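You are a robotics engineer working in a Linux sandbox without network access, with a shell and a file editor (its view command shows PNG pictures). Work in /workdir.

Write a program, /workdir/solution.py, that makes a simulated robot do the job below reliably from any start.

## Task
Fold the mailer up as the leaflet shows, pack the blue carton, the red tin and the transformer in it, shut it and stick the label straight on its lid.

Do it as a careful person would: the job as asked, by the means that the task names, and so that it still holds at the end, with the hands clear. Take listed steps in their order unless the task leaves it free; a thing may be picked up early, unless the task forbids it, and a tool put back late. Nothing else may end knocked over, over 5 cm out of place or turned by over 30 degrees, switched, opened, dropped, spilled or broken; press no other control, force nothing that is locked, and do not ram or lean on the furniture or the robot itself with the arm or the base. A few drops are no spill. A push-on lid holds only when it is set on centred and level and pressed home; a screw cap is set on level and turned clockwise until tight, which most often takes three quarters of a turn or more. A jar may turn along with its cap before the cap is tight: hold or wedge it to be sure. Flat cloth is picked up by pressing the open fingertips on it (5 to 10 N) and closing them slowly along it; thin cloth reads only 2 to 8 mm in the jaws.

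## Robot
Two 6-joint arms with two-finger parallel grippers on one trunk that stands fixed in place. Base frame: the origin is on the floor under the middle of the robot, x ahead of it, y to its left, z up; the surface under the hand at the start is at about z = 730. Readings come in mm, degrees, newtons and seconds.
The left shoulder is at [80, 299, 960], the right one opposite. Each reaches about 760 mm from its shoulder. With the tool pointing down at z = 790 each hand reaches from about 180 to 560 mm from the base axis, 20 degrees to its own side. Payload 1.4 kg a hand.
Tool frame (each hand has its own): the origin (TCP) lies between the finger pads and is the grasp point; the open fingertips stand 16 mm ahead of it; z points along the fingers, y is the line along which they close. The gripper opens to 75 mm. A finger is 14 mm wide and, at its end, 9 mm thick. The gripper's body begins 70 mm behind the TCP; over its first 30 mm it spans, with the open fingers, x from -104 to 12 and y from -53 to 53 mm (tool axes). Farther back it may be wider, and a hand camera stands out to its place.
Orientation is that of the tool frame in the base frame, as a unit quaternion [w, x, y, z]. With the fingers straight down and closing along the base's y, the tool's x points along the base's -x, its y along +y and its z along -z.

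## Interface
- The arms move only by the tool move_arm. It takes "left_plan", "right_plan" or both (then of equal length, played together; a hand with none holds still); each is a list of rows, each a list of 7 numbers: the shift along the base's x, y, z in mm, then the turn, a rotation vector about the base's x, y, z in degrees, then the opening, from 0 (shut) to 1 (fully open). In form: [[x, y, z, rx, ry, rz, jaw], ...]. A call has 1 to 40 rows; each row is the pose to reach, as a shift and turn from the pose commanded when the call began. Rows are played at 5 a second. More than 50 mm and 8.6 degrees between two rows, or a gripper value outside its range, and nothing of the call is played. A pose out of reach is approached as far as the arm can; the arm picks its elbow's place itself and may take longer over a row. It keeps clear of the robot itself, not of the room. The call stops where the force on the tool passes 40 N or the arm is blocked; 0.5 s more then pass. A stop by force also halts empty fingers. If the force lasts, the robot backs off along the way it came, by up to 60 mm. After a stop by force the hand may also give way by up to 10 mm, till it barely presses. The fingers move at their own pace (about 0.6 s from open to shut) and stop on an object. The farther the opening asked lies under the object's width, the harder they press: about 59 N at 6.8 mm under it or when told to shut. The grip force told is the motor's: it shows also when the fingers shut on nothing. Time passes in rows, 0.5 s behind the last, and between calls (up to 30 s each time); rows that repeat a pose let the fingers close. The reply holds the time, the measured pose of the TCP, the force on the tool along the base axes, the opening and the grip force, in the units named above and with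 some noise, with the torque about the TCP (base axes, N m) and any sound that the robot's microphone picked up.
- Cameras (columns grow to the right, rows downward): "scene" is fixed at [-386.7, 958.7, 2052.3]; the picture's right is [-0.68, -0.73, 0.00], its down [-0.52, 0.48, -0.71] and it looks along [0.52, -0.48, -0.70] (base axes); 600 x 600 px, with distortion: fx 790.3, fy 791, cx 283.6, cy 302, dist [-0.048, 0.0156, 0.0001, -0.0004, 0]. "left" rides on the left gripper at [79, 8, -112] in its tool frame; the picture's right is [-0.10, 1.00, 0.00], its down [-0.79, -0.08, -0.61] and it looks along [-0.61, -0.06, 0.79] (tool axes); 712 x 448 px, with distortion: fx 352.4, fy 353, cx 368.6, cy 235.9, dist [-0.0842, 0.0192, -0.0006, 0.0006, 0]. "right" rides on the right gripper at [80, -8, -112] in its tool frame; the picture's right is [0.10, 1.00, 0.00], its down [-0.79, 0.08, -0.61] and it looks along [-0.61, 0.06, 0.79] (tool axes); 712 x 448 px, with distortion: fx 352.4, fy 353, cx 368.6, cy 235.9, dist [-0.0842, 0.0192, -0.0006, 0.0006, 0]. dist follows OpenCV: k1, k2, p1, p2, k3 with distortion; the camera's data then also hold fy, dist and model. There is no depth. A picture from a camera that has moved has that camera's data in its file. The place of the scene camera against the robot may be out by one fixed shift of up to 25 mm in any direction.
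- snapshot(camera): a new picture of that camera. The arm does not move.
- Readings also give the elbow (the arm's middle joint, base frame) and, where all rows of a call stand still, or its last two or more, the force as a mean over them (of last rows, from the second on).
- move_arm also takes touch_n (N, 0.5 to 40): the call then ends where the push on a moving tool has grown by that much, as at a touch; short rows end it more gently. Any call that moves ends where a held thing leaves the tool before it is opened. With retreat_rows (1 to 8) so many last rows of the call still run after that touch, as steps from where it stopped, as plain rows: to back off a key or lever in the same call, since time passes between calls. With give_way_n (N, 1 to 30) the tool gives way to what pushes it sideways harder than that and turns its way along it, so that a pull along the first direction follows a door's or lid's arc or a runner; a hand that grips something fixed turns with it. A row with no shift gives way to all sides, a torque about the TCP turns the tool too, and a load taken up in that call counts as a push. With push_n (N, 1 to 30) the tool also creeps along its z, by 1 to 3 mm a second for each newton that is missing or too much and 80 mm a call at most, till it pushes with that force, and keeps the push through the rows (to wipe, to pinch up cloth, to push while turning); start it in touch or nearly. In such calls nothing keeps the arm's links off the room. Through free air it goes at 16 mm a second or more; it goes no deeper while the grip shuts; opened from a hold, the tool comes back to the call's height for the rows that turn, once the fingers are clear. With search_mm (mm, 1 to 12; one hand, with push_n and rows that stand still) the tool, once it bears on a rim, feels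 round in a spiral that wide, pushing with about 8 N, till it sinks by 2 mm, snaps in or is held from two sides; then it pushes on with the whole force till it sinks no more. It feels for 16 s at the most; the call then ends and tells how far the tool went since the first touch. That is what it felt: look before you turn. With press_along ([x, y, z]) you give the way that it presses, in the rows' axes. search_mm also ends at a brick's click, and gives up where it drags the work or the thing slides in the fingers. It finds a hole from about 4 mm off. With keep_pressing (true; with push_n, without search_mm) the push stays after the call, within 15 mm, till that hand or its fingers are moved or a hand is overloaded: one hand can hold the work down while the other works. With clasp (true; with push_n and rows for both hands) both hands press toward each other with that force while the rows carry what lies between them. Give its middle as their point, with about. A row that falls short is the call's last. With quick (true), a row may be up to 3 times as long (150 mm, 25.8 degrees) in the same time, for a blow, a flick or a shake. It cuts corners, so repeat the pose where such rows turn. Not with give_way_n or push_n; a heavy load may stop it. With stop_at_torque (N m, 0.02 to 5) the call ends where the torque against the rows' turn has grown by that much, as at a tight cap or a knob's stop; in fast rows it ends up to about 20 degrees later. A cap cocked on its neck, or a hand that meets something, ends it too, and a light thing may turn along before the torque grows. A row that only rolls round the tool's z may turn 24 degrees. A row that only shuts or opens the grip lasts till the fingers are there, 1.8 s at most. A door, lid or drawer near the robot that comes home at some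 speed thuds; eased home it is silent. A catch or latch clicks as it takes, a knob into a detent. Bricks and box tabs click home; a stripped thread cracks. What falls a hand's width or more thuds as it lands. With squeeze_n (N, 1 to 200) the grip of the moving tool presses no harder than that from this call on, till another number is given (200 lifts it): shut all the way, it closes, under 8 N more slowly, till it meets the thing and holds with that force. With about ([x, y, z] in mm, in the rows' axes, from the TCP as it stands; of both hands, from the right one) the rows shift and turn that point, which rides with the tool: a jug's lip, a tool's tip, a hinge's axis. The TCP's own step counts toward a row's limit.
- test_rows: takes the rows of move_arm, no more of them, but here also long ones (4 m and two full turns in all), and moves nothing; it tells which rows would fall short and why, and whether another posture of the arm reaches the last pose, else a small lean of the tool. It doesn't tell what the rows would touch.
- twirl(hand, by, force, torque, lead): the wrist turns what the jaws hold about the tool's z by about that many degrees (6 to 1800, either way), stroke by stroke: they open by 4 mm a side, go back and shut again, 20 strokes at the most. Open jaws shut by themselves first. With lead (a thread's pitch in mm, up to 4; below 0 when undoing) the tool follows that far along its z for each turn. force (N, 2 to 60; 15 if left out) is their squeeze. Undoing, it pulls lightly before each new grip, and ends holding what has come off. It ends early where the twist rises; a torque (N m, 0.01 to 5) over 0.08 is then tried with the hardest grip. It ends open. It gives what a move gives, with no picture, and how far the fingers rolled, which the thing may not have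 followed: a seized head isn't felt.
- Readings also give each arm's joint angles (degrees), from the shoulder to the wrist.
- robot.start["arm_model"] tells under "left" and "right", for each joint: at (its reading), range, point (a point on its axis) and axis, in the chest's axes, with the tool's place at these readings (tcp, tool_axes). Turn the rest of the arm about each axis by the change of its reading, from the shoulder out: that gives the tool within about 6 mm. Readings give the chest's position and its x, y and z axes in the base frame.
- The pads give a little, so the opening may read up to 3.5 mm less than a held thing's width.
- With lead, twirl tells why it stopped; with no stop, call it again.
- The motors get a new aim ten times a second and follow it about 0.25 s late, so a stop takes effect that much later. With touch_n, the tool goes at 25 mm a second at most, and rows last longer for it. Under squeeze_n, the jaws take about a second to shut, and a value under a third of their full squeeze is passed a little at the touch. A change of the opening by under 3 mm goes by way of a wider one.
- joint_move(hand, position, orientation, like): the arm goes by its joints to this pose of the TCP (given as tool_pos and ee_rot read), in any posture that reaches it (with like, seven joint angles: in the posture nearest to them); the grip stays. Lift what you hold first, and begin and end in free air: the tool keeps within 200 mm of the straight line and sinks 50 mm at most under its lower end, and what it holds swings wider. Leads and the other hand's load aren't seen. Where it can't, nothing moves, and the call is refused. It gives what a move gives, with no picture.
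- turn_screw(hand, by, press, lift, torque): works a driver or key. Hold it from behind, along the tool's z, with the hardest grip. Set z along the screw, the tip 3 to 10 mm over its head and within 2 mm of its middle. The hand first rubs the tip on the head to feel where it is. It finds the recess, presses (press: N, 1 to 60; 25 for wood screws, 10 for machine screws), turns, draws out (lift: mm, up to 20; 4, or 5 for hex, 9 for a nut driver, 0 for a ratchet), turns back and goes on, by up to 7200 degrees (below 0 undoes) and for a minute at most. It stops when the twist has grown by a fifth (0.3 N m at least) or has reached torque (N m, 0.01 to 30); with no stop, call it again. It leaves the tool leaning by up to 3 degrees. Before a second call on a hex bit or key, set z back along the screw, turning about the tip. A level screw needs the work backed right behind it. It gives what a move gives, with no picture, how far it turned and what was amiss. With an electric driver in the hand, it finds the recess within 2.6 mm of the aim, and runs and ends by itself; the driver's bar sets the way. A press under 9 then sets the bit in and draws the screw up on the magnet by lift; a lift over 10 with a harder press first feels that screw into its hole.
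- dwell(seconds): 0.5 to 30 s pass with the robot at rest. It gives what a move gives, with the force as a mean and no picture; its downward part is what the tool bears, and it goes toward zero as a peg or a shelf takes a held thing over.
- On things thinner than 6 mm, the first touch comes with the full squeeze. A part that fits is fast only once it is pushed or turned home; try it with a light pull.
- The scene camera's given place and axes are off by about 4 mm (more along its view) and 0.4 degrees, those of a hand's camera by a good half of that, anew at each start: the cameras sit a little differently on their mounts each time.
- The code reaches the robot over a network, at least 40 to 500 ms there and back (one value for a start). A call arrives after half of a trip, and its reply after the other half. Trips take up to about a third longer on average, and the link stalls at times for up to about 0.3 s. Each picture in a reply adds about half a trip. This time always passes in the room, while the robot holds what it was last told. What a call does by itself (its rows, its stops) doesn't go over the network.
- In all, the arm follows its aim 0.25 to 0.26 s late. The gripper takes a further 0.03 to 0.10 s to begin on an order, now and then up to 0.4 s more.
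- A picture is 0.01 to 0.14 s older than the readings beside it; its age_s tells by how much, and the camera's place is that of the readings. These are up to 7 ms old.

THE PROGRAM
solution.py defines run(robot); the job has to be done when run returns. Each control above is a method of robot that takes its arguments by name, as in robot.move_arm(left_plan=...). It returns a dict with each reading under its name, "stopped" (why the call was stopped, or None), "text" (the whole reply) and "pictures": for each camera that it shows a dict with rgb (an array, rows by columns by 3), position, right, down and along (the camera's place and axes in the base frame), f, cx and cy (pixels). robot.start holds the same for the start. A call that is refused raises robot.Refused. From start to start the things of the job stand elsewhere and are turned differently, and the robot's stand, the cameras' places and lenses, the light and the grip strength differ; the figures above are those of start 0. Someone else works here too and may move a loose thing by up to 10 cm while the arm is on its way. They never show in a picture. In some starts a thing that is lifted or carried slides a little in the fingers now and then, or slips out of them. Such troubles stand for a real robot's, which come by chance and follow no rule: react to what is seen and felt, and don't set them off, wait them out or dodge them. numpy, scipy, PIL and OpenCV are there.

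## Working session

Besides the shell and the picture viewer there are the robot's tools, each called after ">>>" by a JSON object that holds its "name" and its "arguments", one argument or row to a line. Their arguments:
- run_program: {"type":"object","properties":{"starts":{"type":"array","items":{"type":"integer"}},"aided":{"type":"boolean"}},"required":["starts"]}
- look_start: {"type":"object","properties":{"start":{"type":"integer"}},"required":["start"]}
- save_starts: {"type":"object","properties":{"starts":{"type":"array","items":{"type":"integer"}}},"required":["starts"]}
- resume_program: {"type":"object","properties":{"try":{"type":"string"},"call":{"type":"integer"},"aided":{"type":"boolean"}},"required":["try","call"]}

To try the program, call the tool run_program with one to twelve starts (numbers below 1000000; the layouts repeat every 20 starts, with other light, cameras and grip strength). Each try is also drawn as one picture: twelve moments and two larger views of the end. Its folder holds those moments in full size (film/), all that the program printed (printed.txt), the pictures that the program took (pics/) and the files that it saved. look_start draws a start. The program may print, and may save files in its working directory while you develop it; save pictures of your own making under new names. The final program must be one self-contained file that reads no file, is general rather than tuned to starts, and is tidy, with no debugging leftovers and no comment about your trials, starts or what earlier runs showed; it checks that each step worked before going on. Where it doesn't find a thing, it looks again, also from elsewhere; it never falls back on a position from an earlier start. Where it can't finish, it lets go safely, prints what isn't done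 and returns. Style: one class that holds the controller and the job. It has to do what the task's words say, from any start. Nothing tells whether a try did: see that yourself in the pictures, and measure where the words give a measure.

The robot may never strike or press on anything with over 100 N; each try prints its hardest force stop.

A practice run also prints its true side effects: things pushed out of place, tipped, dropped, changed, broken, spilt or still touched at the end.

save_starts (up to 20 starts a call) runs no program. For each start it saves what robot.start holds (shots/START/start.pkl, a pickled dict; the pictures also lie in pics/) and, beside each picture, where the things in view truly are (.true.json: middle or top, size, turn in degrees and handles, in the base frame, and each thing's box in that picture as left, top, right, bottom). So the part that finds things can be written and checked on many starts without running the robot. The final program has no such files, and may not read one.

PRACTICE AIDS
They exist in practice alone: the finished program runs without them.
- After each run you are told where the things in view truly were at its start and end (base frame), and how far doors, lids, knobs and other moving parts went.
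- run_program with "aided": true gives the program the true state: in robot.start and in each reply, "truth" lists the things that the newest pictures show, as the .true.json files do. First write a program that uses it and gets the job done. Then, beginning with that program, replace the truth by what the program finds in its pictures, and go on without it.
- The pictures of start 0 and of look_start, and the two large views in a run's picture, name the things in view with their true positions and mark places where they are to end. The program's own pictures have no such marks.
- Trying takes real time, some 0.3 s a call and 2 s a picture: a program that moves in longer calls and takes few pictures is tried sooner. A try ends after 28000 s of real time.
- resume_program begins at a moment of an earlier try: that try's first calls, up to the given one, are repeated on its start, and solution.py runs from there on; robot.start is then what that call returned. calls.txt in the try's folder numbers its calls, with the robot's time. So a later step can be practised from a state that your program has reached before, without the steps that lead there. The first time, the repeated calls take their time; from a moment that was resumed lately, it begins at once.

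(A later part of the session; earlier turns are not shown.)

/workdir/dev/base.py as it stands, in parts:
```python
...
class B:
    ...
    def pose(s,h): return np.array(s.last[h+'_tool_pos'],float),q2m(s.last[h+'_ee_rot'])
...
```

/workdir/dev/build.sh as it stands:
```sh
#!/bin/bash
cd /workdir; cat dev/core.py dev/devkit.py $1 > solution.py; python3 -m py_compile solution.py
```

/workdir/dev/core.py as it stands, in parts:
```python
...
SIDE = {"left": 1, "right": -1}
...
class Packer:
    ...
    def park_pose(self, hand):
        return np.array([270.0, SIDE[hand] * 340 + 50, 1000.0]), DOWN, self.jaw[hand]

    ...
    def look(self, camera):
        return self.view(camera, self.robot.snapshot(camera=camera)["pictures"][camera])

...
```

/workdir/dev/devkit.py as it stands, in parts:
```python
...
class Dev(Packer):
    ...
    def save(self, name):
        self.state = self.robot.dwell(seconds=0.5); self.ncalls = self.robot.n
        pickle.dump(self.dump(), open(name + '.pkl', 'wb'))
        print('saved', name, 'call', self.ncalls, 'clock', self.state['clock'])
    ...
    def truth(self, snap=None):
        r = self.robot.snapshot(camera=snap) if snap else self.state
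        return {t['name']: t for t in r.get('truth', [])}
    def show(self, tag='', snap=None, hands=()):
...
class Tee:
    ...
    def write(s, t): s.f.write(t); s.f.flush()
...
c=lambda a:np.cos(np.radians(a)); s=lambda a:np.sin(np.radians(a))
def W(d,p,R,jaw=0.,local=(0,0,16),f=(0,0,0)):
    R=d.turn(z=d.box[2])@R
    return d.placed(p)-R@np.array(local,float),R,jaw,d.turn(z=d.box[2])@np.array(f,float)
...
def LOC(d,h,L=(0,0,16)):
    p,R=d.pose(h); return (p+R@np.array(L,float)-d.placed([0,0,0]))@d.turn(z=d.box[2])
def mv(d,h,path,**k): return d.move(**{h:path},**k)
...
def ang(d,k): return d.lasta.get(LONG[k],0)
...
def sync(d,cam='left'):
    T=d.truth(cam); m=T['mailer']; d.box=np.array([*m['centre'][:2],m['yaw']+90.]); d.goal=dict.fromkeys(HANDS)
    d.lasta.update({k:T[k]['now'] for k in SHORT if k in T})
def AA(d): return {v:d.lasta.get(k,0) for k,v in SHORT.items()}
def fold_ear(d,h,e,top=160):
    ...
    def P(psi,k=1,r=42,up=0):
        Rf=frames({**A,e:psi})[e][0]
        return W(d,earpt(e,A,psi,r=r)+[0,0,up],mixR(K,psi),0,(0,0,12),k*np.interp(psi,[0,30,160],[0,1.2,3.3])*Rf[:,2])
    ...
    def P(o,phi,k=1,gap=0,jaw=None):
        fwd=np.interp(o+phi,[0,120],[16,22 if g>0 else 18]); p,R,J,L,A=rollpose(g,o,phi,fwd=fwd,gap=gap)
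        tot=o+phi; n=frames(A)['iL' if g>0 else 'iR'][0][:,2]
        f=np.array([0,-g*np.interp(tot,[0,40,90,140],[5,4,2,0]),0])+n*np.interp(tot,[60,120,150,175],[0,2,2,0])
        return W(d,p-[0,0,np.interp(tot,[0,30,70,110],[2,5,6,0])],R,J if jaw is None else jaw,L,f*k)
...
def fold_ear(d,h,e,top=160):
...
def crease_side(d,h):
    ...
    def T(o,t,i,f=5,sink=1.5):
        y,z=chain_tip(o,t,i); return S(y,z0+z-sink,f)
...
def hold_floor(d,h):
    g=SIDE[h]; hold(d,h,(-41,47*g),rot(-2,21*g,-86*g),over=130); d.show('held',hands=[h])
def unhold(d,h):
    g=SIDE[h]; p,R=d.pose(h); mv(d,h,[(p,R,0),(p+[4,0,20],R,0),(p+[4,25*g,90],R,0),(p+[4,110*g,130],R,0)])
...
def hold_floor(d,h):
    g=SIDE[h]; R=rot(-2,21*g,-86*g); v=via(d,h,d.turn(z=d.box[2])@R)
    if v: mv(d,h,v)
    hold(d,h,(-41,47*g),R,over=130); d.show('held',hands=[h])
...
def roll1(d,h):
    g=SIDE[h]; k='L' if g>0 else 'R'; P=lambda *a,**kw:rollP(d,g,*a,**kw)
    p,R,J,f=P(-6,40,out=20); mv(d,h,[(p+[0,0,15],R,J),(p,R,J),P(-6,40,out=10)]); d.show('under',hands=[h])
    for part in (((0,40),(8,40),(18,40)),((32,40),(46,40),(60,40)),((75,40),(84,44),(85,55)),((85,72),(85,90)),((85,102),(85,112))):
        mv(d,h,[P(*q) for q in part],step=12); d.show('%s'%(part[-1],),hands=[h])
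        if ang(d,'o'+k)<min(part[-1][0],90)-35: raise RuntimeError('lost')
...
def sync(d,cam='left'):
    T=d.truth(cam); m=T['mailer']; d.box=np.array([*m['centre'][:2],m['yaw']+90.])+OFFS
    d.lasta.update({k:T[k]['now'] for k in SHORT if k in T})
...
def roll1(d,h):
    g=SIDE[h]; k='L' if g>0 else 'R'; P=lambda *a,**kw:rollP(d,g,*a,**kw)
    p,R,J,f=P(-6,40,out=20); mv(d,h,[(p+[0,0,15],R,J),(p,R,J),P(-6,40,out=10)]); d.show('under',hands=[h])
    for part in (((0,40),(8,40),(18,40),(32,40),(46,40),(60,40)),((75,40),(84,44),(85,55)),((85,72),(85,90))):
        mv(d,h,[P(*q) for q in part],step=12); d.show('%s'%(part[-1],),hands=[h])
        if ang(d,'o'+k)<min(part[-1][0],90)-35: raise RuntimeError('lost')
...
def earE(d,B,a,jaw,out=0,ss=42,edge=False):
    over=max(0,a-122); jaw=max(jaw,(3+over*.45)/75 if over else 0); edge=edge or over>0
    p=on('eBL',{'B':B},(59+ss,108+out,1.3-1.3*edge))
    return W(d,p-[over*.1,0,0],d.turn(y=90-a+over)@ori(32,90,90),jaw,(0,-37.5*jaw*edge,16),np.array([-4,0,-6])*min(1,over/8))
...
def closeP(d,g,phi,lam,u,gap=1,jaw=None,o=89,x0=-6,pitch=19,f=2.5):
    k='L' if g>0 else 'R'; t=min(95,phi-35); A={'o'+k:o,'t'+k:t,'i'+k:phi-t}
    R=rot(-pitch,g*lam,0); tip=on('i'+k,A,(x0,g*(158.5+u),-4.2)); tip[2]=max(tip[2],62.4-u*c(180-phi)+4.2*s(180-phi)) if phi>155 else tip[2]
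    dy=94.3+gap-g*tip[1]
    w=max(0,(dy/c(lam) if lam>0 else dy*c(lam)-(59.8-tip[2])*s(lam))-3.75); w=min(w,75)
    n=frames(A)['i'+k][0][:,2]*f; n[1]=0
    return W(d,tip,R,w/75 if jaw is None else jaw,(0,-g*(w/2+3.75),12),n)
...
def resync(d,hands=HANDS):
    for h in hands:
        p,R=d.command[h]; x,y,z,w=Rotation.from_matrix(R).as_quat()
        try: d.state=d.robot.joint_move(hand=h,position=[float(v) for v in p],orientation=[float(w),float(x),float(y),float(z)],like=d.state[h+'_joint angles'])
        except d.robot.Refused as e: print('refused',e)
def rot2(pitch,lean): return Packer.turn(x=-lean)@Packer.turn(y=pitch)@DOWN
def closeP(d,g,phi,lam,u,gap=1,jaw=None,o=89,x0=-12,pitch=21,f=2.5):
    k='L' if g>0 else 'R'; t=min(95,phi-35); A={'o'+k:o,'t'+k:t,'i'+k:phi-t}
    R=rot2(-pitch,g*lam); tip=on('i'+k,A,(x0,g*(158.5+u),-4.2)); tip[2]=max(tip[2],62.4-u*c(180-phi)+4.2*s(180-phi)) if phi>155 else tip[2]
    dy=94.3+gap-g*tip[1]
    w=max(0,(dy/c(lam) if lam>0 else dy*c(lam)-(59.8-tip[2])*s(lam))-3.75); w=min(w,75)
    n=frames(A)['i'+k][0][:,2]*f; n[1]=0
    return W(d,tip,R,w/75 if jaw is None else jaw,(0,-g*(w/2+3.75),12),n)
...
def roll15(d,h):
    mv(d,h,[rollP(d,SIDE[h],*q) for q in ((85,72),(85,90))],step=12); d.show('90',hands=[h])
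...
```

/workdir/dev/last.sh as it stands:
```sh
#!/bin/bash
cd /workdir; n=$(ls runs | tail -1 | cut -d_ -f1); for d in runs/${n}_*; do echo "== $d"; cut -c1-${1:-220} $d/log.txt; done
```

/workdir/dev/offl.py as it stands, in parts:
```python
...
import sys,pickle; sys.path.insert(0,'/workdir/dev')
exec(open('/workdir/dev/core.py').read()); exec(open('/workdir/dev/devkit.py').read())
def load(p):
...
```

```bash
cd /workdir; cat dev/plan.py; ls runs | tail -20; cat runs/074_start9/log.txt | cut -c1-200
```

```text
"""vectorised clearance planner. everything in the mailer frame (z above the board)."""
import numpy as np,cv2
from scipy.spatial.transform import Rotation as Ro
np.set_printoptions(precision=1,suppress=True,linewidth=170)
def T(x=0.,y=0.,z=0.): return Ro.from_rotvec([x,y,z],degrees=True).as_matrix()
DOWN=np.diag([-1.,1,-1]); c=lambda a:np.cos(np.radians(a)); s=lambda a:np.sin(np.radians(a))
U=lambda v:v/np.linalg.norm(v,axis=-1,keepdims=True)
LAY=[(316,52),(322,166),(378,175),(425,60)]
def ori(lean,toward,yaw):
    """top of the tool leans by `lean` toward compass direction `toward` (0=+x, 90=+y); yaw about own axis"""
    return T(-lean*s(toward),lean*c(toward),0)@T(z=yaw)@DOWN
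def tool_spheres(jaw):
    S=[];L=[]
    for sg in(-1,1):
        y=sg*37.5*jaw
        for z,x0,th in((12.2,-7,7.5),(5,-13,8),(-3,-21,10),(-13,-31,13),(-25,-43,16),(-38,-55,19),(-52,-85,23)):
            r=th/2
            for x in np.linspace(x0+r,7-r,int((7-x0)/th)+1): S.append((x,y+sg*r,z,r)); L.append(('tip' if z>0 else 'fin')+'-+'[sg>0])
    for x in np.linspace(-91,-1,6):
        for y in np.linspace(-40,40,5): S.append((x,y,-80,15)); L.append('body')
    for x in(-99,7):
        for y in(-48,48):
            for z in(-75,-95): S.append((x,y,z,6)); L.append('body')
    for z in(-110,-130,-151,-171): S.append((-44,0,z,33)); L.append('wrist')
    S+= [(88,0,-127,19),(60,0,-115,8),(35,0,-105,8),(10,0,-100,10)]; L+=['cam']*4
    return np.array(S),L
def arm(hand,M,pos,R,jaw):
    """pos (N,3) TCP in the mailer frame, R (N,3,3). returns spheres (N,K,4), labels, joint margin (N), joints"""
    base=np.array([60-M[0],(300 if hand=='left' else -300)-M[1],219.])
    W=pos+R@np.array([-44,0,-166.]); t=R[:,:,2]
    r=W-base; r[:,2]=0; r=U(r); n=np.cross([0,0,1.],r); Z=np.array([0,0,1.])
    l=U(t-np.sum(t*n,1,keepdims=True)*n); u=np.cross(l,n)
    j6=90+np.degrees(np.arcsin(np.clip(np.sum(t*n,1),-1,1)))
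    J5=W-74*l; Sh=base+20*r; d=J5-Sh; a=np.sum(d*r,1); b=d[:,2]; D=np.hypot(a,b)
    ce=(D**2-264**2-252.2**2)/(2*264*252.2); el=np.arccos(np.clip(ce,-1,1))
    j2=np.arctan2(a,b)-np.arctan2(252.2*np.sin(el),264+252.2*np.cos(el))
    E=Sh+264*(np.sin(j2)[:,None]*r+np.cos(j2)[:,None]*Z)
    j5=(np.degrees(np.arctan2(np.sum(l*r,1),l[:,2])-j2-el)-13.76+180)%360-180
    j7=np.degrees(np.arctan2(np.sum(np.cross(-R[:,:,0],u)*t,1),np.sum(-R[:,:,0]*u,1)))
    j4=np.degrees(el)+13.76
    marg=np.min([88-abs(j5),88-abs(j6-90),118-abs(j7),j4-35,175-j4],0)
    S,L=tool_spheres(jaw); out=[np.concatenate([pos[:,None]+np.einsum('nij,kj->nki',R,S[:,:3]),np.broadcast_to(S[None,:,3:],(len(pos),len(S),1))],2)]; L=list(L)
    def add(a,b,rad,k,name):
        w=np.linspace(0,1,k)[None,:,None]; P=a[:,None]*(1-w)+b[:,None]*w
        out.append(np.concatenate([P,np.full(P.shape[:2]+(1,),rad)],2)); L.extend([name]*k)
    add(W+45*u,W+80*u,31,3,'motor'); add(W+60*u,J5+10*u,28,3,'link4'); add(J5-12*n,J5+12*n,34,2,'j5'); add(J5,E,30,8,'fore')
    return np.concatenate(out,1),np.array(L),marg,np.stack([np.degrees(j2),j4,j5,j6,j7],1)
def boxd(S,lo,hi):
    q=np.maximum(np.array(lo)-S[...,:3],S[...,:3]-np.array(hi))
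    return np.linalg.norm(np.maximum(q,0),axis=-1)+np.minimum(q.max(-1),0)-S[...,3]
def rect(x0,x1,y0,y1): return [(x0,y0),(x1,y0),(x1,y1),(x0,y1)]
PAN={'floor':(None,None,None,rect(-59,59,-93,93)),'F':('floor',(-59,0),(0,1,0),rect(-117.5,-59,-90,90)),'B':('floor',(59,0),(0,-1,0),rect(59,117.5,-90,90)),
 'lid':('B',(117.5,0),(0,-1,0),rect(117.5,232,-82,82)),'flap':('lid',(232,0),(0,-1,0),[(232,-78),(270,-78),(284,-62),(284,62),(270,78),(232,78)])}
for k,g in(('L',1),('R',-1)):
    m=lambda P,sx=1:[(sx*x,g*y) for x,y in P]; ear=[(62,90),(115.5,90),(113.5,120),(99.5,146),(62,146)]
    PAN['eF'+k]=('F',(0,90*g),(g,0,0),m(ear,-1)); PAN['eB'+k]=('B',(0,90*g),(g,0,0),m(ear))
    PAN['w'+k]=('lid',(0,82*g),(g,0,0),m([(119,82),(226,82),(208,132),(168,132),(137,113),(122,94)]))
    PAN['o'+k]=('floor',(0,93*g),(g,0,0),m(rect(-60.5,60.5,93,151.5))); PAN['t'+k]=('o'+k,(0,151.5*g),(g,0,0),m(rect(-57,57,151.5,158.5))); PAN['i'+k]=('t'+k,(0,158.5*g),(g,0,0),m(rect(-55,55,158.5,216)))
def frames(A):
    F={}
    for k,(par,piv,ax,_) in PAN.items():
        if par is None: F[k]=(np.eye(3),np.zeros(3)); continue
        R=T(*(np.array(ax)*A.get(k,0))); p=np.array([*piv,1.3]); R0,t0=F[par]; F[k]=(R0@R,R0@(p-R@p)+t0)
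    if 'root' in A:
        R0,t0=F[A['root']]; F={k:(R0.T@R,R0.T@(t-t0)) for k,(R,t) in F.items()}
    return F
def on(k,A,p): R,t=frames(A)[k]; return R@np.array(p,float)+t
def paneld(S,k,fr,side=None):
    R,t=fr[k]; P=(S[...,:3]-t)@R; V=np.array(PAN[k][3],float); E=np.roll(V,-1,0)-V
    N=U(E[:,::-1]*[1,-1]); N*=np.sign(np.sum((V-V.mean(0))*N,1))[:,None]
    d=(P[...,:2]@N.T-np.sum(V*N,1)).max(-1); z=abs(P[...,2]-1.3)-1.3
    if side is not None: z=np.where((side!=0)&(z<25),side*(P[...,2]-1.3)-1.3,z)
    return np.hypot(np.maximum(d,0),np.maximum(z,0))+np.minimum(np.maximum(d,z),0)-S[...,3]
SHIFT=np.zeros(2)
def clear(hand,pt,R,A,jaw=0.,local=(0,0,16),work=(),lay=LAY,other=None,goods=False):
    """dict of clearances (N,) for orientations R with tool point `local` at pt. work: panels the fingers may touch"""
    R=np.asarray(R).reshape(-1,3,3); pos=np.array(pt,float)-R@np.array(local,float); fr=frames(A); out={}
    def put(k,v): out[k]=np.minimum(out.get(k,999),v)
    for i,M in enumerate(lay):
        M=M+SHIFT; S,L,m,J=arm(hand,M,pos,R,jaw); put('joint',m*1.5); S0=S; SR=S+[*SHIFT,0,0]
        tip=np.char.startswith(L,'tip'); fin=np.char.startswith(L,'fin')
        sel=np.ones(len(L),bool) if i==0 else np.isin(L,['motor','link4','j5','fore'])
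        put('shelf',boxd(S,[-500,-900,49],[165-M[0],900,134]).min(1)+5)
        put('feeder',np.minimum(boxd(SR[:,sel],[146,-335,0],[266,-215,75]),boxd(SR[:,sel],[123,-310,73],[213,-240,77])).min(1))
        put('bench',np.minimum(boxd(SR[:,sel],[-500,378,-50],[325,900,138]),boxd(SR[:,sel],[-400,490,0],[300,900,450])).min(1)-4)
        put('leaflet',((300-SR[:,sel,0])*c(35)+(S[:,sel,2]+11)*s(35)-S[:,sel,3]).min(1))
        put('board',(S[...,2]-S[...,3])[:,~tip&~fin].min(1)); put('boardf',(S[...,2]-S[...,3])[:,fin].min(1)+8)
        if goods and i==0: put('goods',np.minimum(boxd(SR,[-5,232,0],[320,400,23]),boxd(SR,[95,160,0],[320,400,23])).min(1)+2)
        for k in PAN:
            if i==0:
                mine=(tip|fin)&(np.char.endswith(L,'-+'[int(local[1]>0)]) if jaw>.2 else True)
                d=paneld(S,k,fr,mine*work[k] if k in work else None)
                d=d+np.where(tip,14 if k in work or abs(fr[k][0][2,2])>.999 else 6,np.where(fin,7,0))
            else: d=paneld(S[:,sel],k,fr)
            put(k,d.min(1))
        if other is not None:
            oh,op,oR,oj=other; B=arm(oh,M,np.array([op],float)-oR@[0,0,16.],oR[None],oj)[0][0]
            d2=(S[...,:3]**2).sum(-1)[...,None]+(B[:,:3]**2).sum(-1)-2*S[...,:3]@B[:,:3].T
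            put('arm',(np.sqrt(np.maximum(d2,0))-S[...,3:]-B[:,3]).min((1,2))-10)
    return out
def worst(o,i=0,n=3): return ' '.join('%s %.0f'%(k,v) for v,k in sorted((v[i],k) for k,v in o.items())[:n])
def search(hand,path,leans=range(0,66,10),towards=range(0,360,20),yaws=range(-140,141,20),top=6,keep=None,**kw):
    G=[(a,b,y) for a in leans for b in (towards if a else [0]) for y in yaws]
    if keep: G=[g for g in G if keep(ori(*g))]
    R=np.array([ori(*g) for g in G]); tot={}
    for st in path:
        k2=dict(kw); k2.update(st[2] if len(st)>2 else {})
        for k,v in clear(hand,st[0],R,st[1],**k2).items(): tot[k]=np.minimum(tot.get(k,999),v)
    sc=np.min(list(tot.values()),0)
    for i in np.argsort(-sc)[:top]: print('  ',G[i],worst(tot,i))
if __name__=='__main__':
    import sys; sys.path.insert(0,'/workdir/dev')
    from geo import Packer,Fake,Q
    p=Packer(Fake(9))
    for h,g in(('left',(40,100,-30)),('right',(30,250,60))):
        R=ori(*g); pos=np.array([10,20,30.])
        print(arm(h,(324,65),pos[None],R[None],0)[3],np.degrees(Q(p,h,pos+[324,65,741],R)))

from scipy.spatial.transform import Slerp
def mixR(keys,a):
    xs=sorted(keys); return Slerp(xs,Ro.from_matrix([ori(*keys[x]) for x in xs]))(np.clip(a,xs[0],xs[-1])).as_matrix()
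def dp(hand,steps,leans=range(0,81,10),towards=range(0,360,15),yaws=range(-135,136,15),cap=18,turn=.25,keep=None,**kw):
    """steps: [(tag,pt,A,opts)]; best orientation sequence"""
    G=[(a,b,y) for a in leans for b in (towards if a else [0]) for y in yaws]
    if keep: G=[g for g in G if keep(g)]
    R=np.array([ori(*g) for g in G]); Q=Ro.from_matrix(R).as_quat(); cand=[]
    for st in steps:
        k2=dict(kw); k2.update(st[3] if len(st)>3 else {})
        o=clear(hand,st[1],R,st[2],**k2); sc=np.min(list(o.values()),0); i=np.argsort(-sc)[:400]
        cand.append((i,np.maximum(cap-sc[i],0)**2/8,o))
    cost=cand[0][1]; back=[]
    for (i0,_,_),(i1,c1,_) in zip(cand,cand[1:]):
        ang=np.degrees(2*np.arccos(np.clip(abs(Q[i0]@Q[i1].T),0,1))); tot=cost[:,None]+turn*ang+.004*ang**2
        back.append(tot.argmin(0)); cost=tot.min(0)+c1
    j=[cost.argmin()]
    for b in back[::-1]: j.append(b[j[-1]])
    for st,(i,_,o),k in zip(steps,cand,j[::-1]): print('  ',st[0],G[i[k]],worst(o,i[k]))
def earpt(e,A,psi,r=42,ss=22,n=8):
    g=1 if e[2]=='L' else -1; sx=-1 if e[1]=='F' else 1
    return on(e,{**A,e:psi},(sx*(59+ss),g*(90+r),-n))
def rollpose(g,o,phi,fwd=16,x0=0,u=None,gap=0):
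    """pose of the rolling hand: returns point, R, jaw, local, angles"""
    k='L' if g>0 else 'R'; A={'o'+k:o,'t'+k:phi/2,'i'+k:phi/2}; tot=o+phi
    u=np.interp(tot,[90,135,240,270],[57,47,45,38]) if u is None else u
    lam=np.interp(tot,[0,45,115,165,200,240,270],[2,15,30,35,17,5,0])
    R=T(y=-fwd)@T(x=-g*lam)@DOWN
    tip=on('i'+k,A,(x0,g*(158.5+u),-4.5))
    w=np.interp(tot,[110,150],[0,1])*np.clip(((94.3+gap-g*tip[1])-3.75*c(lam)+np.interp(tot,[150,175],[12,0]))/c(lam),0,75)
    return tip,R,w/75,(0,-g*(w/2+3.75),12),A
ROLL=[(3,2),(8,5),(16,10),(28,18),(42,26),(56,35),(70,45),(78,55),(84,65),(88,75),(90,90),(90,110),(90,130),(90,150),(90,165),(90,180)]
def earpose(e,A,psi,r=46,ss=15):
    g=1 if e[2]=='L' else -1; back=e[1]=='B'; sx=1 if back else -1
    pitch=np.interp(psi,[30,80,150],[8,0,-20 if g>0 else -14]) if back else np.interp(psi,[30,90],[-10,-4])
    R=T(y=pitch)@(ori(26,90,np.interp(psi,[40,130],[88,70])) if g>0 else ori(51,270,90))
    w=np.interp(psi,[55,90],[30,0])
    return earpt(e,A,psi,r=np.interp(psi,[30,90],[r,r-3]),ss=ss,n=4.5),R,w/75,(5 if g>0 else -4,-sx*(w/2+3.75),14)
def rots(P):
    """(N,3) rows of pitch (about y, + = top toward +x), lean (about x, + = top toward +y), yaw"""
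    P=np.atleast_2d(P); return Ro.from_euler('YXZ',P*[1,-1,1],degrees=True).as_matrix()@DOWN
def rot(*p): return rots(p)[0]
def cem(hand,keys,x0,steps,sd=15,n=90,it=14,cap=20,smooth=.01,lay=(LAY[0],LAY[1],LAY[2],LAY[3]),free=None,show=True,**kw):
    """keys: parameter values of the keyframes; steps: (u,pt,A,opts); returns keyframe (pitch,lean,yaw) rows"""
    rng=np.random.default_rng(0); mu=np.array(x0,float); sg=np.full(mu.shape,float(sd))*(1 if free is None else np.array(free)); best=(1e9,mu)
    def ev(X):
        cost=smooth*(np.diff(X,axis=1)**2).sum((1,2))/10; outs=[]
        for u,pt,A,*o in steps:
            wt=np.array([np.interp(u,keys,e) for e in np.eye(len(keys))]); k2=dict(kw,**(o[0] if o else {}))
            R=rots(np.einsum('k,nkj->nj',wt,X)); R=k2.pop('pre',np.eye(3))@R; out=clear(hand,pt,R,A,lay=lay,**k2); outs.append(out)
            cost=cost+sum(np.maximum(cap-v,0)**3 for v in out.values())/100
        return cost,outs
    for _ in range(it):
        X=mu+sg*rng.standard_normal((n,*mu.shape)); X[0]=best[1]; X[1]=mu; cost,_=ev(X); o=np.argsort(cost); el=X[o[:n//7]]
        best=(cost[o[0]],X[o[0]]); sg=.5*sg+.5*np.sqrt(((el-mu)**2).mean(0)); mu=el.mean(0)
    X=np.round(best[1]); cost,outs=ev(X[None]); print('cost %.0f'%cost[0],{k:tuple(int(v) for v in x) for k,x in zip(keys,X)})
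    if show:
        seen={}
        for st,o in zip(steps,outs):
            for k,v in o.items(): seen.setdefault(st[0],{})[k]=np.minimum(seen.get(st[0],{}).get(k,999),v)
        print('  '+' | '.join('%s: %s'%(u,worst(o,0,2)) for u,o in seen.items()))
    return X
EARS={'eBR':{-8:(20,-60,68),40:(2,-60,60),90:(-19,-50,82),150:(-24,-48,90)},'eFR':{-8:(-16,-48,86),40:(-18,-52,90),90:(-3,-52,80),150:(5,-52,76)},
      'eBL':{-8:(12,21,84),40:(15,27,86),90:(-10,32,82),150:(-30,35,70)},'eFL':{-8:(-17,32,76),40:(-20,33,82),90:(-10,35,86),150:(1,36,87)}}
def key(K,u): return rot(*[np.interp(u,list(K),[v[j] for v in K.values()]) for j in range(3)])
def earpose(e,A,psi,r=46,ss=0):
    sx=1 if e[1]=='B' else -1; w=np.interp(psi,[25,85,100,115],[{'eBR':70,'eBL':50}.get(e,34),10,10,0])
    return earpt(e,A,psi,r=r,ss=ss+np.interp(psi,[0,70,100,150],[12,20,21,19]),n=4.5),key(EARS[e],psi),w/75,(0,-sx*(w/2+3.75),14)
def rollpose(g,a,x0=-6,gap=0):
    """a: 0..90 = the chain's rise, 90..270 = the roll"""
    k='L' if g>0 else 'R'; o=min(a,90); phi=a-o; A={'o'+k:o,'t'+k:phi/2,'i'+k:phi/2}
    u=np.interp(a,[22,55,90,240,270],[57,38,40,42,40]); n=np.interp(a,[22,55],[1.5,-4.5])
    lam=np.interp(a,[8,28,90,180,225,255,270],[2,35,30,30,17,5,0])
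    R=rot(-np.interp(a,[0,120],[16,23]),g*lam,0)
    tip=on('i'+k,A,(x0,g*(158.5+u),n))
    w=np.interp(a,[110,150],[0,1])*np.clip(((94.3+gap-g*tip[1])-3.75*c(lam)+np.interp(a,[150,200],[12,0]))/c(lam),0,75)
    edge=np.interp(a,[22,55],[1,0])
    return tip,R,w/75,(7*edge,-g*(w/2+3.75+3.75*edge),12+4*edge),A
def rollpose(g,o,phi,x0=-6,gap=0):
    k='L' if g>0 else 'R'; t=min(90,phi*.75); A={'o'+k:o,'t'+k:t,'i'+k:phi-t}; a=o+phi
    lam=np.interp(a,[60,130,180,225,255,270],[42,32,30,17,5,0])
    R=rot(-np.interp(a,[0,120],[16,23]),g*lam,0)
    tip=on('i'+k,A,(x0,g*(158.5+np.interp(a,[130,240,270],[38,42,40])),-4.5))
    w=np.interp(a,[125,160],[0,1])*np.clip(((94.3+gap-g*tip[1])-3.75*c(lam)+np.interp(a,[150,200],[12,0]))/c(lam),0,75)
    return tip,R,w/75,(0,-g*(w/2+3.75),12),A
def rollpose(g,o,phi,x0=-9,gap=0,pitch=22):
    k='L' if g>0 else 'R'; t=min(90,phi*.75); A={'o'+k:o,'t'+k:t,'i'+k:phi-t}; a=o+phi
    lam=np.interp(a,[60,130,180,225,255,270],[42,32,30,17,5,0])
    R=rot(-np.interp(a,[70,170],[8,pitch]),g*lam,0)
    tip=on('i'+k,A,(x0,g*(158.5+np.interp(a,[130,240,270],[38,42,40])),-4.5))
    w=np.interp(a,[125,160],[0,1])*np.clip(((94.3+gap-g*tip[1])-3.75*c(lam)+np.interp(a,[150,200],[12,0]))/c(lam),0,75)
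    return tip,R,w/75,(0,-g*(w/2+3.75),12),A
def rollpose(g,o,phi,x0=-9,gap=0,pitch=22,lean=30):
    k='L' if g>0 else 'R'; t=min(90,phi*.75); A={'o'+k:o,'t'+k:t,'i'+k:phi-t}; a=o+phi
    lam=np.interp(a,[60,130,180,225,255,270],[lean,30,30,17,5,0])
    R=rot(-np.interp(a,[70,170],[14,pitch]),g*lam,0)
    tip=on('i'+k,A,(x0,g*(158.5+np.interp(a,[36,100,240,270],[48,38,42,40])),-4.5))
    w=np.interp(a,[125,160],[0,1])*np.clip(((94.3+gap-g*tip[1])-3.75*c(lam)+np.interp(a,[150,200],[12,0]))/c(lam),0,75)
    return tip,R,w/75,(0,-g*(w/2+3.75),12),A
055_start9
056_start9
057_start9
058_start9
059_start9
060_start9
061_start9
062_start9
063_start9
064_start9
065_start9
066_start9
067_start9
068_start9
069_start9
070_start9
071_start9
072_start9
073_start9
074_start9
pinched w2.1 #59 M(348,63,789) y0 t52 B=51.3 r err[0.2 0.4 1.1] F[-0.4 -1.5 -0.8]
off #60 M(349,63,789) y0 t52 eFR=-3.7 oL=0.6 oR=1.1 r err[ 0.2 -0.   0.7] F[ 0.3 -1.1  0.4]
122 #61 M(328,66,743) y0 t0 F=119 B=39.9 r err[-4.5 -2.4 -1.4] F[-2.3 -0.2  3.1]
  box [334.1  66.7  -0.3]
top #62 M(332,66,742) y0 t0 F=141 eFL=-8.2 eFR=-8.4 oR=0.4 r err[1.2 2.1 0.9] F[-3.  -0.9 13.7]
held #63 F=144 eFL=-16.1 eFR=-16.1 r err[-0.3  2.1  2.1] F[-3.4  0.2 11.6]
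repinched w2.0 #65 M(330,68,743) y0 t0 F=87.9 B=38.4 eFL=-3.5 eFR=-4.1 r err[-0.9  0.1  0.6] F[0.6 0.1 0. ]
straddle #67 M(330,68,743) y-1 t0  l err[ 1.7 -0.3 -0.4] F[ 2.   0.9 -2.6]
pinched w1.7 #68 M(326,68,743) y0 t0 B=80.1 lid=-0.1 eBL=0.6 l err[ 1.8 -0.6 -0.1] F[1.5 0.7 0.1] r err[1.7 0.3 0.9] F[ 0.  -0.4  0.5]
F free #69 F=85 l err[ 1.9 -0.6 -0.2] F[ 2.4  0.4 -0.3] r err[-1.4 -1.6 -0.7] F[ 1.2  2.4 -0.3]
122 #71 M(325,67,743) y-1 t0 B=120 eBL=1.9 l err[ 2.6  0.9 -1.1] F[-0.3  0.1  2.4]
  box [331.5  65.8  -0.3]
top #72 M(323,67,743) y-1 t0 B=133 lid=0.7 oL=-1.3 tL=1.2 l err[-1.5  0.2 -2.2] F[2.9 0.6 5.9]
held #73 M(322,67,742) y0 t0 B=134 eBL=0 oL=-0 l err[-0.8  0.4 -1.6] F[1.5 1.3 6. ]
released #74 M(316,66,742) y3 t0 B=74.8 eBL=-1.4 l err[-0.9  0.9  0.4] F[-2.7 -1.   0.6]
[321.6  65.3   3. ] {'F': 85.0, 'B': 74.8, 'lid': 0.7, 'flap': -0.0, 'wL': 0.6, 'wR': 0, 'eFL': -3.5, 'eFR': -4.1, 'eBL': -1.4, 'eBR': 0, 'oL': 0.0, 'tL': 1.1, 'iL': 0.0, 'oR': 0.4, 'tR': 0, 'iR': 0}
  hold [-42.3  48.8   1.7] [-1.0, 1.4, 23.4]
held #79  l err[ 1.3 -1.9 -1.1] F[-1.   1.4 23.4]
eBR #81 B=68.2 wR=0.7 eBR=160 r err[-3.   1.3  0.8] F[-0.1 -2.   2. ]
rel #83 eBR=91.8
eFR #85 F=82.1 eFR=164 r err[ 6.8 -1.  -1. ] F[ 1.2 -1.2  1.5]
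rel #87 eFR=93.5
F pinched w2.4 #89 M(317,68,743) y3 t0 F=87.6 r err[-0.9 -0.5 -1.3] F[0.6 0.  1.2]
shifted #90 M(337,69,742) y0 t0 F=90.5 r err[ 6.2 -0.5 -1.1] F[-3.  -1.   3.4]
free #91 M(341,64,742) y2 t0 F=85.3
[352.   65.3   0. ]
[346.6  63.3   2. ] {'F': 85.3, 'B': 68.2, 'lid': 0.4, 'flap': -0.0, 'wL': 0.6, 'wR': 0.7, 'eFL': -3.4, 'eFR': 93.3, 'eBL': -1.4, 'eBR': 91.7, 'oL': 0.1, 'tL': 1.0, 'iL': 0.0, 'oR': 0.1, 'tR': 0, 'iR'
  hold [-42.7  49.1   1.4] [-3.0, 2.3, 26.4]
held #95  l err[ 1.7 -2.1 -0.7] F[-3.   2.3 26.4]
first #101 oR=7.1 tR=5.9 iR=5.4 r err[ 0.5 -3.4  0.9] F[ 0.4 -2.9 -2.2]
down #102 oR=0 tR=0.8 iR=1
second #103 oR=6.2 tR=45.8 iR=15.3 r err[-0.5  0.7  1. ] F[-0.7 -2.6 -0.8]
back #104 oR=0.8 tR=20.8 iR=3 r err[1.3 0.8 0.8] F[ 0.7  1.  -0.7]
under #105  r err[ 0.8  0.6 -1.2] F[-0.7  0.3  1.5]
(60, 40) #106 oR=49.5 tR=49.8 iR=12.2 r err[-0.4 -1.  -0.6] F[ 0.8 -1.8  0.3]
(85, 55) #107 oR=79.5 tR=51.4 r err[-0.2  0.9 -0.7] F[-0.1 -1.   3.2]
before F #108  l err[ 0.6 -1.1 -1.4] F[-0.4 -0.9  0.9]
F up #109 F=89.7 l err[ 2.3 -0.9 -0.1] F[-2.4  1.  -0.6] r err[-0.1  0.6 -0.6] F[-0.4  0.5  3. ]
straddle #111  l err[ 0.6 -1.5  1.5] F[ 2.4 -1.  -1.1]
pinched w1.6 #112 M(341,64,742) y3 t0 eBL=-0.5 oR=81.2 iR=10.8 l err[ 1.4 -0.6  1.5] F[1.8 1.7 0.5] r err[-0.3  0.3 -0.5] F[-0.4 -0.9  0.9]
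90 #113 M(340,64,743) y3 t0 oR=90 tR=68.7 iR=12.5 r err[-4.7 -2.4 -2.7] F[ 0.4 -0.9  3.1]
156 w35.4 g0 #114 M(340,65,742) y2 t0 F=86.3 eFR=91.8 eBL=0.3 tR=98.2 iR=56.3 r err[-1.9 -4.1 -0.8] F[1.1 1.4 1.7]
squeezed w17.2 g18 #115 F=85.3 eBR=92.7 tR=71.9 iR=99.2 r err[-2.4 -5.7 -4.8] F[-5.  -5.7 11.3]
light w17.3 g7 #116 tR=70.9 iR=101 r err[-2.2 -5.4 -4.6] F[-2.2 -2.5 10.9]
drag 2 w17.3 g9 #117  r err[-2.5 -4.5 -3.6] F[-2.8 -2.5 14.7]
drag 4 w17.9 g8 #118 iR=103 r err[-1.6 -5.2 -0.6] F[-1.6 -2.5 13. ]
drag 6 w18.2 g9 #119 tR=70.2 r err[-1.5 -5.4 -0.1] F[ 0.1 -0.8 14. ]
drag 8 w18.1 g2 #120 eFR=90.7 eBR=90.8 iR=105 r err[-0.2 -4.   2.5] F[-0.1  0.1  9.8]
open w26.5 g0 #121 M(339,68,743) y1 t0 eFR=89.5 eBL=2.3 eBR=89.5 iR=102 r err[ 0.8 -1.  -1. ] F[-2.4 -2.3  3.7]
press w0.0 g40 #122 M(343,63,743) y4 t0 wR=-0.2 eFR=93 eBL=-1.1 oR=54.7 tR=53.8 iR=65.2 r err[-1.4 -2.8 -0.4] F[0.  0.5 9.2]
press w0.0 g40 #123 eFR=95 oR=56.1 tR=50.1 iR=69.2 r err[-0.2 -3.8 -0.9] F[-0.5  0.  17.1]
press w0.0 g40 #124 eFR=96.1 oR=57 tR=45.5 iR=74.2 r err[ 1.3 -1.3  1. ] F[-1.4  0.5 26.2]
off #126 B=88.5 tR=48.5 iR=61.9
released #127 M(342,63,742) y4 t0 eFR=93.5 eBL=-0.1 oR=51.9
[347.6  62.3   4. ] {'F': 85.3, 'B': 88.5, 'lid': 0.4, 'flap': -0.0, 'wL': 0.5, 'wR': -0.2, 'eFL': -3.4, 'eFR': 93.5, 'eBL': -0.1, 'eBR': 89.5, 'oL': 0.5, 'tL': 0.9, 'iL': 0.0, 'oR': 51.9, 'tR': 48.5,
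real 369 s
```

View /workdir/start0/pics/000_scene.png

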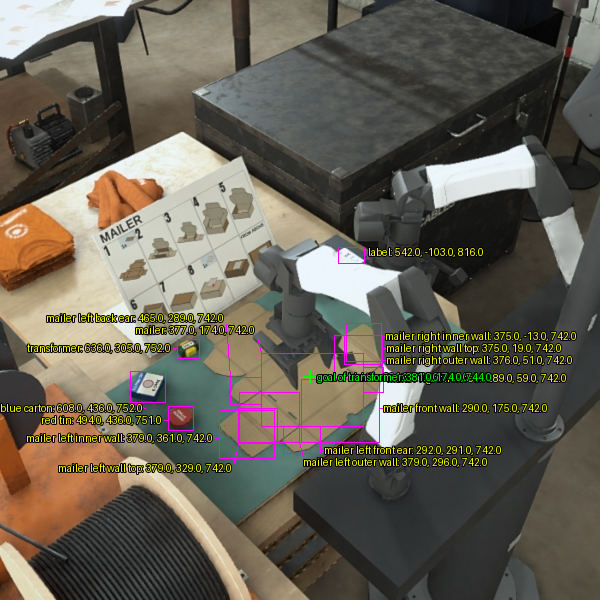

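```bash
cd /workdir; cat >> dev/devkit.py <<'EOF'
def roll2(d,h):
    g=SIDE[h]; P=lambda *a,**k:closeP(d,g,*a,**k)
    def S(t):
        d.show('%s w%.1f g%.0f'%(t,d.state[h+'_width'],d.state[h+'_grasp_force']),hands=[h]); T=d.truth(); k='left' if g>0 else 'right'
        o,t,i=(T['mailer %s %s'%(k,n)]['now'] for n in('outer wall','wall top','inner wall'))
        print('     o%.1f t%.1f i%.1f tab y%.1f z%.1f tip %s'%(o,t,i,93+58.5*c(o)+7*c(o+t)+59.8*c(o+t+i),1.3+58.5*s(o)+7*s(o+t)+59.8*s(o+t+i),LOC(d,h)))
    mv(d,h,[P(*q) for q in ((102,27,42),(112,22,43),(124,12,45),(135,3,47),(146,-5,49),(156,-10,50))],step=12); S(156)
    p,R,J,f=P(181,-9,48,gap=0,f=0)
    mv(d,h,[P(164,-10,50),P(171,-10,49),P(177,-10,48,gap=-1),(p,R,J-.03),(p,R,0)],hold=4,squeeze_n=45); S('squeezed')
    mv(d,h,[(p,R,0)],hold=4,squeeze_n=8); S('light')
    for z,f in((2,5),(4,9),(6,12),(8,14)):
        mv(d,h,[(p-[0,0,z],R,0,R[:,2]*f)],hold=2); S('drag %d'%z)
    p,R=d.pose(h)
    mv(d,h,[(p,R,0),(p,R,.35)],hold=2,squeeze_n=200); S('open')
    R=rot2(-21,0); Q=lambda z,J=0,f=0:W(d,[-18,88.5*g,z],R,J,(7,0,16),(0,0,-f))
    mv(d,h,[Q(25,.7),Q(76,.7),Q(76,.35),Q(76,0),Q(70),Q(65),Q(62),Q(60,0,8)],hold=2); S('press')
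    for z,f in((58,14),(56,20)): mv(d,h,[Q(z,0,f)],hold=2); S('press')
    mv(d,h,[Q(66),Q(100),W(d,[-10,150*g,140],R)]); d.look(h); S('off')
EOF
cat > dev/e22.py <<'EOF'
def main(robot):
    d = Dev(robot,'/workdir/runs/074_start9/s113.pkl'); h='right'; b=d.box; sync(d,'right'); print(d.box,AA(d))
    if ang(d,'oR')<80: return
    roll2(d,'right')
EOF
dev/build.sh dev/e22.py
```

```text
(no output)
```

>>> {"name": "resume_program", "arguments": {
  "try": "074_start9",
  "call": 113,
  "aided": true
}}

```text
start 9: the program ran to its end; ended at 284 s after 14 calls; force stops 0; side effects: spares box left back ear is still touched; picture: runs/075_start9/film.png
truly, at the start (base frame, mm): mailer middle [324.0, 65.0, 742.0], turned -90.0 degrees; blue carton middle [545.0, 303.0, 752.0], turned 91.0 degrees; mailer inside top [328.0, 65.0, 744.0], turned -90.0 degrees; red tin middle [370.0, 329.0, 751.0], turned -144.0 degrees; transformer middle [545.0, 369.0, 752.0], turned 177.0 degrees; label middle [492.0, -210.0, 816.0], turned -90.0 degrees; mailer right front ear middle [237.0, -51.0, 742.0], turned to -0.0 degrees (shut 90.0, open 0.0); mailer right outer wall middle [324.0, -58.0, 742.0], turned to 0.0 degrees (shut 90.0, open 0.0); mailer right wall top middle [324.0, -90.0, 742.0], turned to -0.0 degrees (shut 90.0, open 0.0); mailer right inner wall middle [324.0, -122.0, 742.0], turned to -0.0 degrees (shut 90.0, open 0.0); mailer left inner wall middle [324.0, 252.0, 742.0], turned to -0.0 degrees (shut 90.0, open 0.0); mailer front wall middle [236.0, 65.0, 742.0], turned to 0.0 degrees (shut 90.0, open 0.0); mailer left wall top middle [324.0, 220.0, 742.0], turned to -0.0 degrees (shut 90.0, open 0.0); mailer right back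 ear middle [411.0, -51.0, 742.0], turned to 0.0 degrees (shut 90.0, open 0.0); mailer left outer wall middle [324.0, 187.0, 742.0], turned to 0.0 degrees (shut 90.0, open 0.0); packing board middle [394.0, 65.0, 735.0], turned -90.0 degrees
truly, at the end (base frame, mm): mailer middle [340.0, 66.0, 743.0], turned -88.0 degrees; blue carton middle [545.0, 303.0, 752.0], turned 91.0 degrees; mailer inside top [344.0, 67.0, 744.0], turned -88.0 degrees; transformer middle [545.0, 369.0, 752.0], turned 177.0 degrees; label middle [492.0, -210.0, 816.0], turned -90.0 degrees; mailer left back ear middle [396.0, 184.0, 770.0], turned to 1.2 degrees (shut 90.0, open 0.0); mailer left lid wing middle [399.0, 171.0, 859.0], turned to 0.6 degrees (shut 90.0, open 0.0); mailer left outer wall middle [337.0, 189.0, 743.0], turned to 0.1 degrees (shut 90.0, open 0.0); mailer left wall top middle [336.0, 221.0, 743.0], turned to 1.0 degrees (shut 90.0, open 0.0); mailer right lid wing middle [405.0, -35.0, 859.0], turned to 0.6 degrees (shut 90.0, open 0.0); mailer left inner wall middle [335.0, 253.0, 743.0], turned to -0.0 degrees (shut 90.0, open 0.0); mailer right wall top middle [343.0, -24.0, 801.0], turned to 88.1 degrees (shut 90.0, open 0.0); mailer back wall middle [400.0, 68.0, 772.0], turned to 88.3 degrees (shut 90.0, open 0.0); mailer left front ear middle [274.0, 181.0, 770.0], turned to -4.7 degrees (shut 90.0, open 0.0); mailer lid middle [402.0, 68.0, 858.0], turned to 0.2 degrees (shut 90.0, open 0.0); packing board middle [394.0, 65.0, 735.0], turned -90.0 degrees
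truly, parts that move: mailer right front ear turns from 90 (shut) to 0 (open) degrees: -0 at the start, -17 to 162.9 on the way, 90 at the end; mailer right outer wall turns from 90 (shut) to 0 (open) degrees: 0 at the start, 0 to 90.5 on the way, 90.4 at the end; mailer right wall top turns from 90 (shut) to 0 (open) degrees: -0 at the start, -0 to 98.7 on the way, 88.1 at the end; mailer right inner wall turns from 90 (shut) to 0 (open) degrees: -0 at the start, -0 to 111.5 on the way, 92.1 at the end; mailer left inner wall turns from 90 (shut) to 0 (open) degrees: -0 at the start, -0 to -0 on the way, -0 at the end; mailer front wall turns from 90 (shut) to 0 (open) degrees: 0 at the start, 0 to 144.1 on the way, 86.5 at the end; mailer left wall top turns from 90 (shut) to 0 (open) degrees: -0 at the start, -0 to 1.2 on the way, 1 at the end; mailer right back ear turns from 90 (shut) to 0 (open) degrees: 0 at the start, -0.4 to 159.9 on the way, 90 at the end
```

```bash
cd /workdir; dev/last.sh 260
```

```text
== runs/075_start9
[345.6  64.3   3. ] {'F': 89.7, 'B': 68.2, 'lid': 0.4, 'flap': -0.0, 'wL': 0.7, 'wR': 0.7, 'eFL': -3.4, 'eFR': 92.9, 'eBL': -0.7, 'eBR': 91.3, 'oL': 0.0, 'tL': 1.0, 'iL': 0.0, 'oR': 88.4, 'tR': 74.5, 'iR': 10.4}
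156 w37.0 g0 #115 M(340,65,742) y3 t0 F=86.4 eFR=92 oR=90.2 tR=98.7 iR=55.4 r err[-0.9 -3.3 -0.9] F[-1.5 -1.4  2. ]
     o90.2 t98.7 i55.4 tab y59.9 z4.8 tip [ -9.7 -80.3  19.5]
squeezed w12.8 g38 #116 eFR=90 eBR=90 tR=68.5 iR=112 r err[-1.  -2.3 -6.7] F[-2.  -3.3 15.5]
     o90.5 t68.5 i111.5 tab y86.5 z2.5 tip [ -9.6 -91.4  19.1]
light w13.9 g11 #117 tR=74.1 iR=106 r err[-1.2 -2.1 -6.3] F[-1.8 -2.3 12.1]
     o90.4 t74.1 i106.1 tab y86.5 z1.9 tip [ -9.4 -91.6  18.7]
   ! #118 heard: click, click
drag 2 w14.0 g11 #118 tR=79.8 iR=101 r err[-2.1 -0.8 -6.2] F[-2.5 -1.6 19.8]
     o90.4 t79.8 i100.6 tab y86.5 z1.2 tip [ -8.4 -93.   16.7]
drag 4 w15.6 g7 #119  r err[-3.4 -0.3 -1.9] F[-1.7  0.2 12.1]
     o90.4 t80.1 i100.3 tab y86.5 z1.2 tip [ -7.2 -93.4  10.4]
drag 6 w16.1 g8 #120  r err[-4.  -0.2 -0.6] F[-1.1  0.1 12. ]
     o90.4 t80.1 i100.3 tab y86.5 z1.2 tip [ -6.6 -93.5   7.1]
drag 8 w16.0 g7 #121  r err[-4.3  0.7 -1.3] F[-3.8 -0.2 15.1]
     o90.4 t80.1 i100.3 tab y86.5 z1.2 tip [ -6.2 -94.4   5.8]
open w26.0 g0 #122 M(341,67,743) y2 t0 eBL=1 iR=99.8 r err[ 1.1 -1.3 -1.5] F[-1.7 -1.9  5.9]
     o89.6 t79.4 i99.8 tab y85.3 z1.3 tip [ -7.3 -93.1   7.3]
press w0.2 g43 #123 M(340,67,743) y2 t0  r err[ 0.9  1.  -0.4] F[ 0.1  0.5 12.4]
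     o90.4 t79.5 i99.7 tab y85.3 z1.2 tip [-12.3 -89.5  62.9]
press w0.2 g44 #124 tR=85 iR=94.3 r err[ 2.1  0.3 -0.6] F[-2.5 -2.5 20.5]
     o90.4 t85.0 i94.3 tab y85.3 z0.6 tip [-13.6 -88.8  61.1]
press w0.2 g43 #125 tR=88.3 iR=92.1 r err[3.4 2.1 1. ] F[-2.5 -1.5 26.8]
     o90.4 t88.3 i92.1 tab y86.4 z0.2 tip [-14.9 -90.6  57.6]
off w0.2 g43 #127 M(340,66,743) y2 t0 B=88.3 eFL=-4.7 r err[-0.6  0.2  0.7] F[ 2.4  1.7 -0.1]
Traceback (most recent call last):
  File "solution.py", line 530, in run
    try: main(robot)
  File "solution.py", line 1072, in main
    roll2(d,'right')
  File "solution.py", line 1068, in roll2
    mv(d,h,[Q(66),Q(100),W(d,[-10,150*g,140],R)]); d.look(h); S('off')
  File "solution.py", line 1055, in S
    o,t,i=(T['mailer %s %s'%(k,n)]['now'] for n in('outer wall','wall top','inner wall'))
  File "solution.py", line 1055, in <genexpr>
    o,t,i=(T['mailer %s %s'%(k,n)]['now'] for n in('outer wall','wall top','inner wall'))
KeyError: 'mailer right outer wall'

real 36 s
```

```bash
cd /workdir
python3 - <<'EOF'
s=open('/workdir/dev/devkit.py').read()
s=s.replace("o,t,i=(T['mailer %s %s'%(k,n)]['now'] for n in('outer wall','wall top','inner wall'))","o,t,i=(ang(d,n+k[0].upper()) for n in 'oti')")
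s=s.replace("for z,f in((2,5),(4,9),(6,12),(8,14)):\n        mv(d,h,[(p-[0,0,z],R,0,R[:,2]*f)],hold=2); S('drag %d'%z)","for z,f in((2,5),(4,9),(6,12)):\n        mv(d,h,[(p-[0,0,z],R,0,R[:,2]*f)],hold=2); S('drag %d'%z)\n        if 'click' in d.state['text']: break")
open('/workdir/dev/devkit.py','w').write(s)
EOF
cat > dev/e22.py <<'EOF'
def main(robot):
    d = Dev(robot,'/workdir/runs/075_start9/s127.pkl'); h='right'; sync(d,'right'); print(d.box,AA(d))
    if ang(d,'tR')<80: return
    E=lambda *a,**k:earE(d,*a,**k)
    mv(d,'left',[E(88,88,.15),E(87,87,.3),E(87,87,.4),E(87,87,.4,70)]); d.show('released'); resync(d); sync(d,'right'); print(d.box,AA(d))
    hold_floor(d,'right')
    for e in ('eBL','eFL'): fold_ear(d,'left',e,155)
    crease_side(d,'left'); roll1(d,'left'); roll15(d,'left'); unhold(d,'right'); roll2(d,'left')
    mv(d,'left',[d.park_pose('left')]); mv(d,'right',[d.park_pose('right')]); resync(d); d.look('scene'); d.save('box')
EOF
dev/build.sh dev/e22.py
```

```text
(no output)
```

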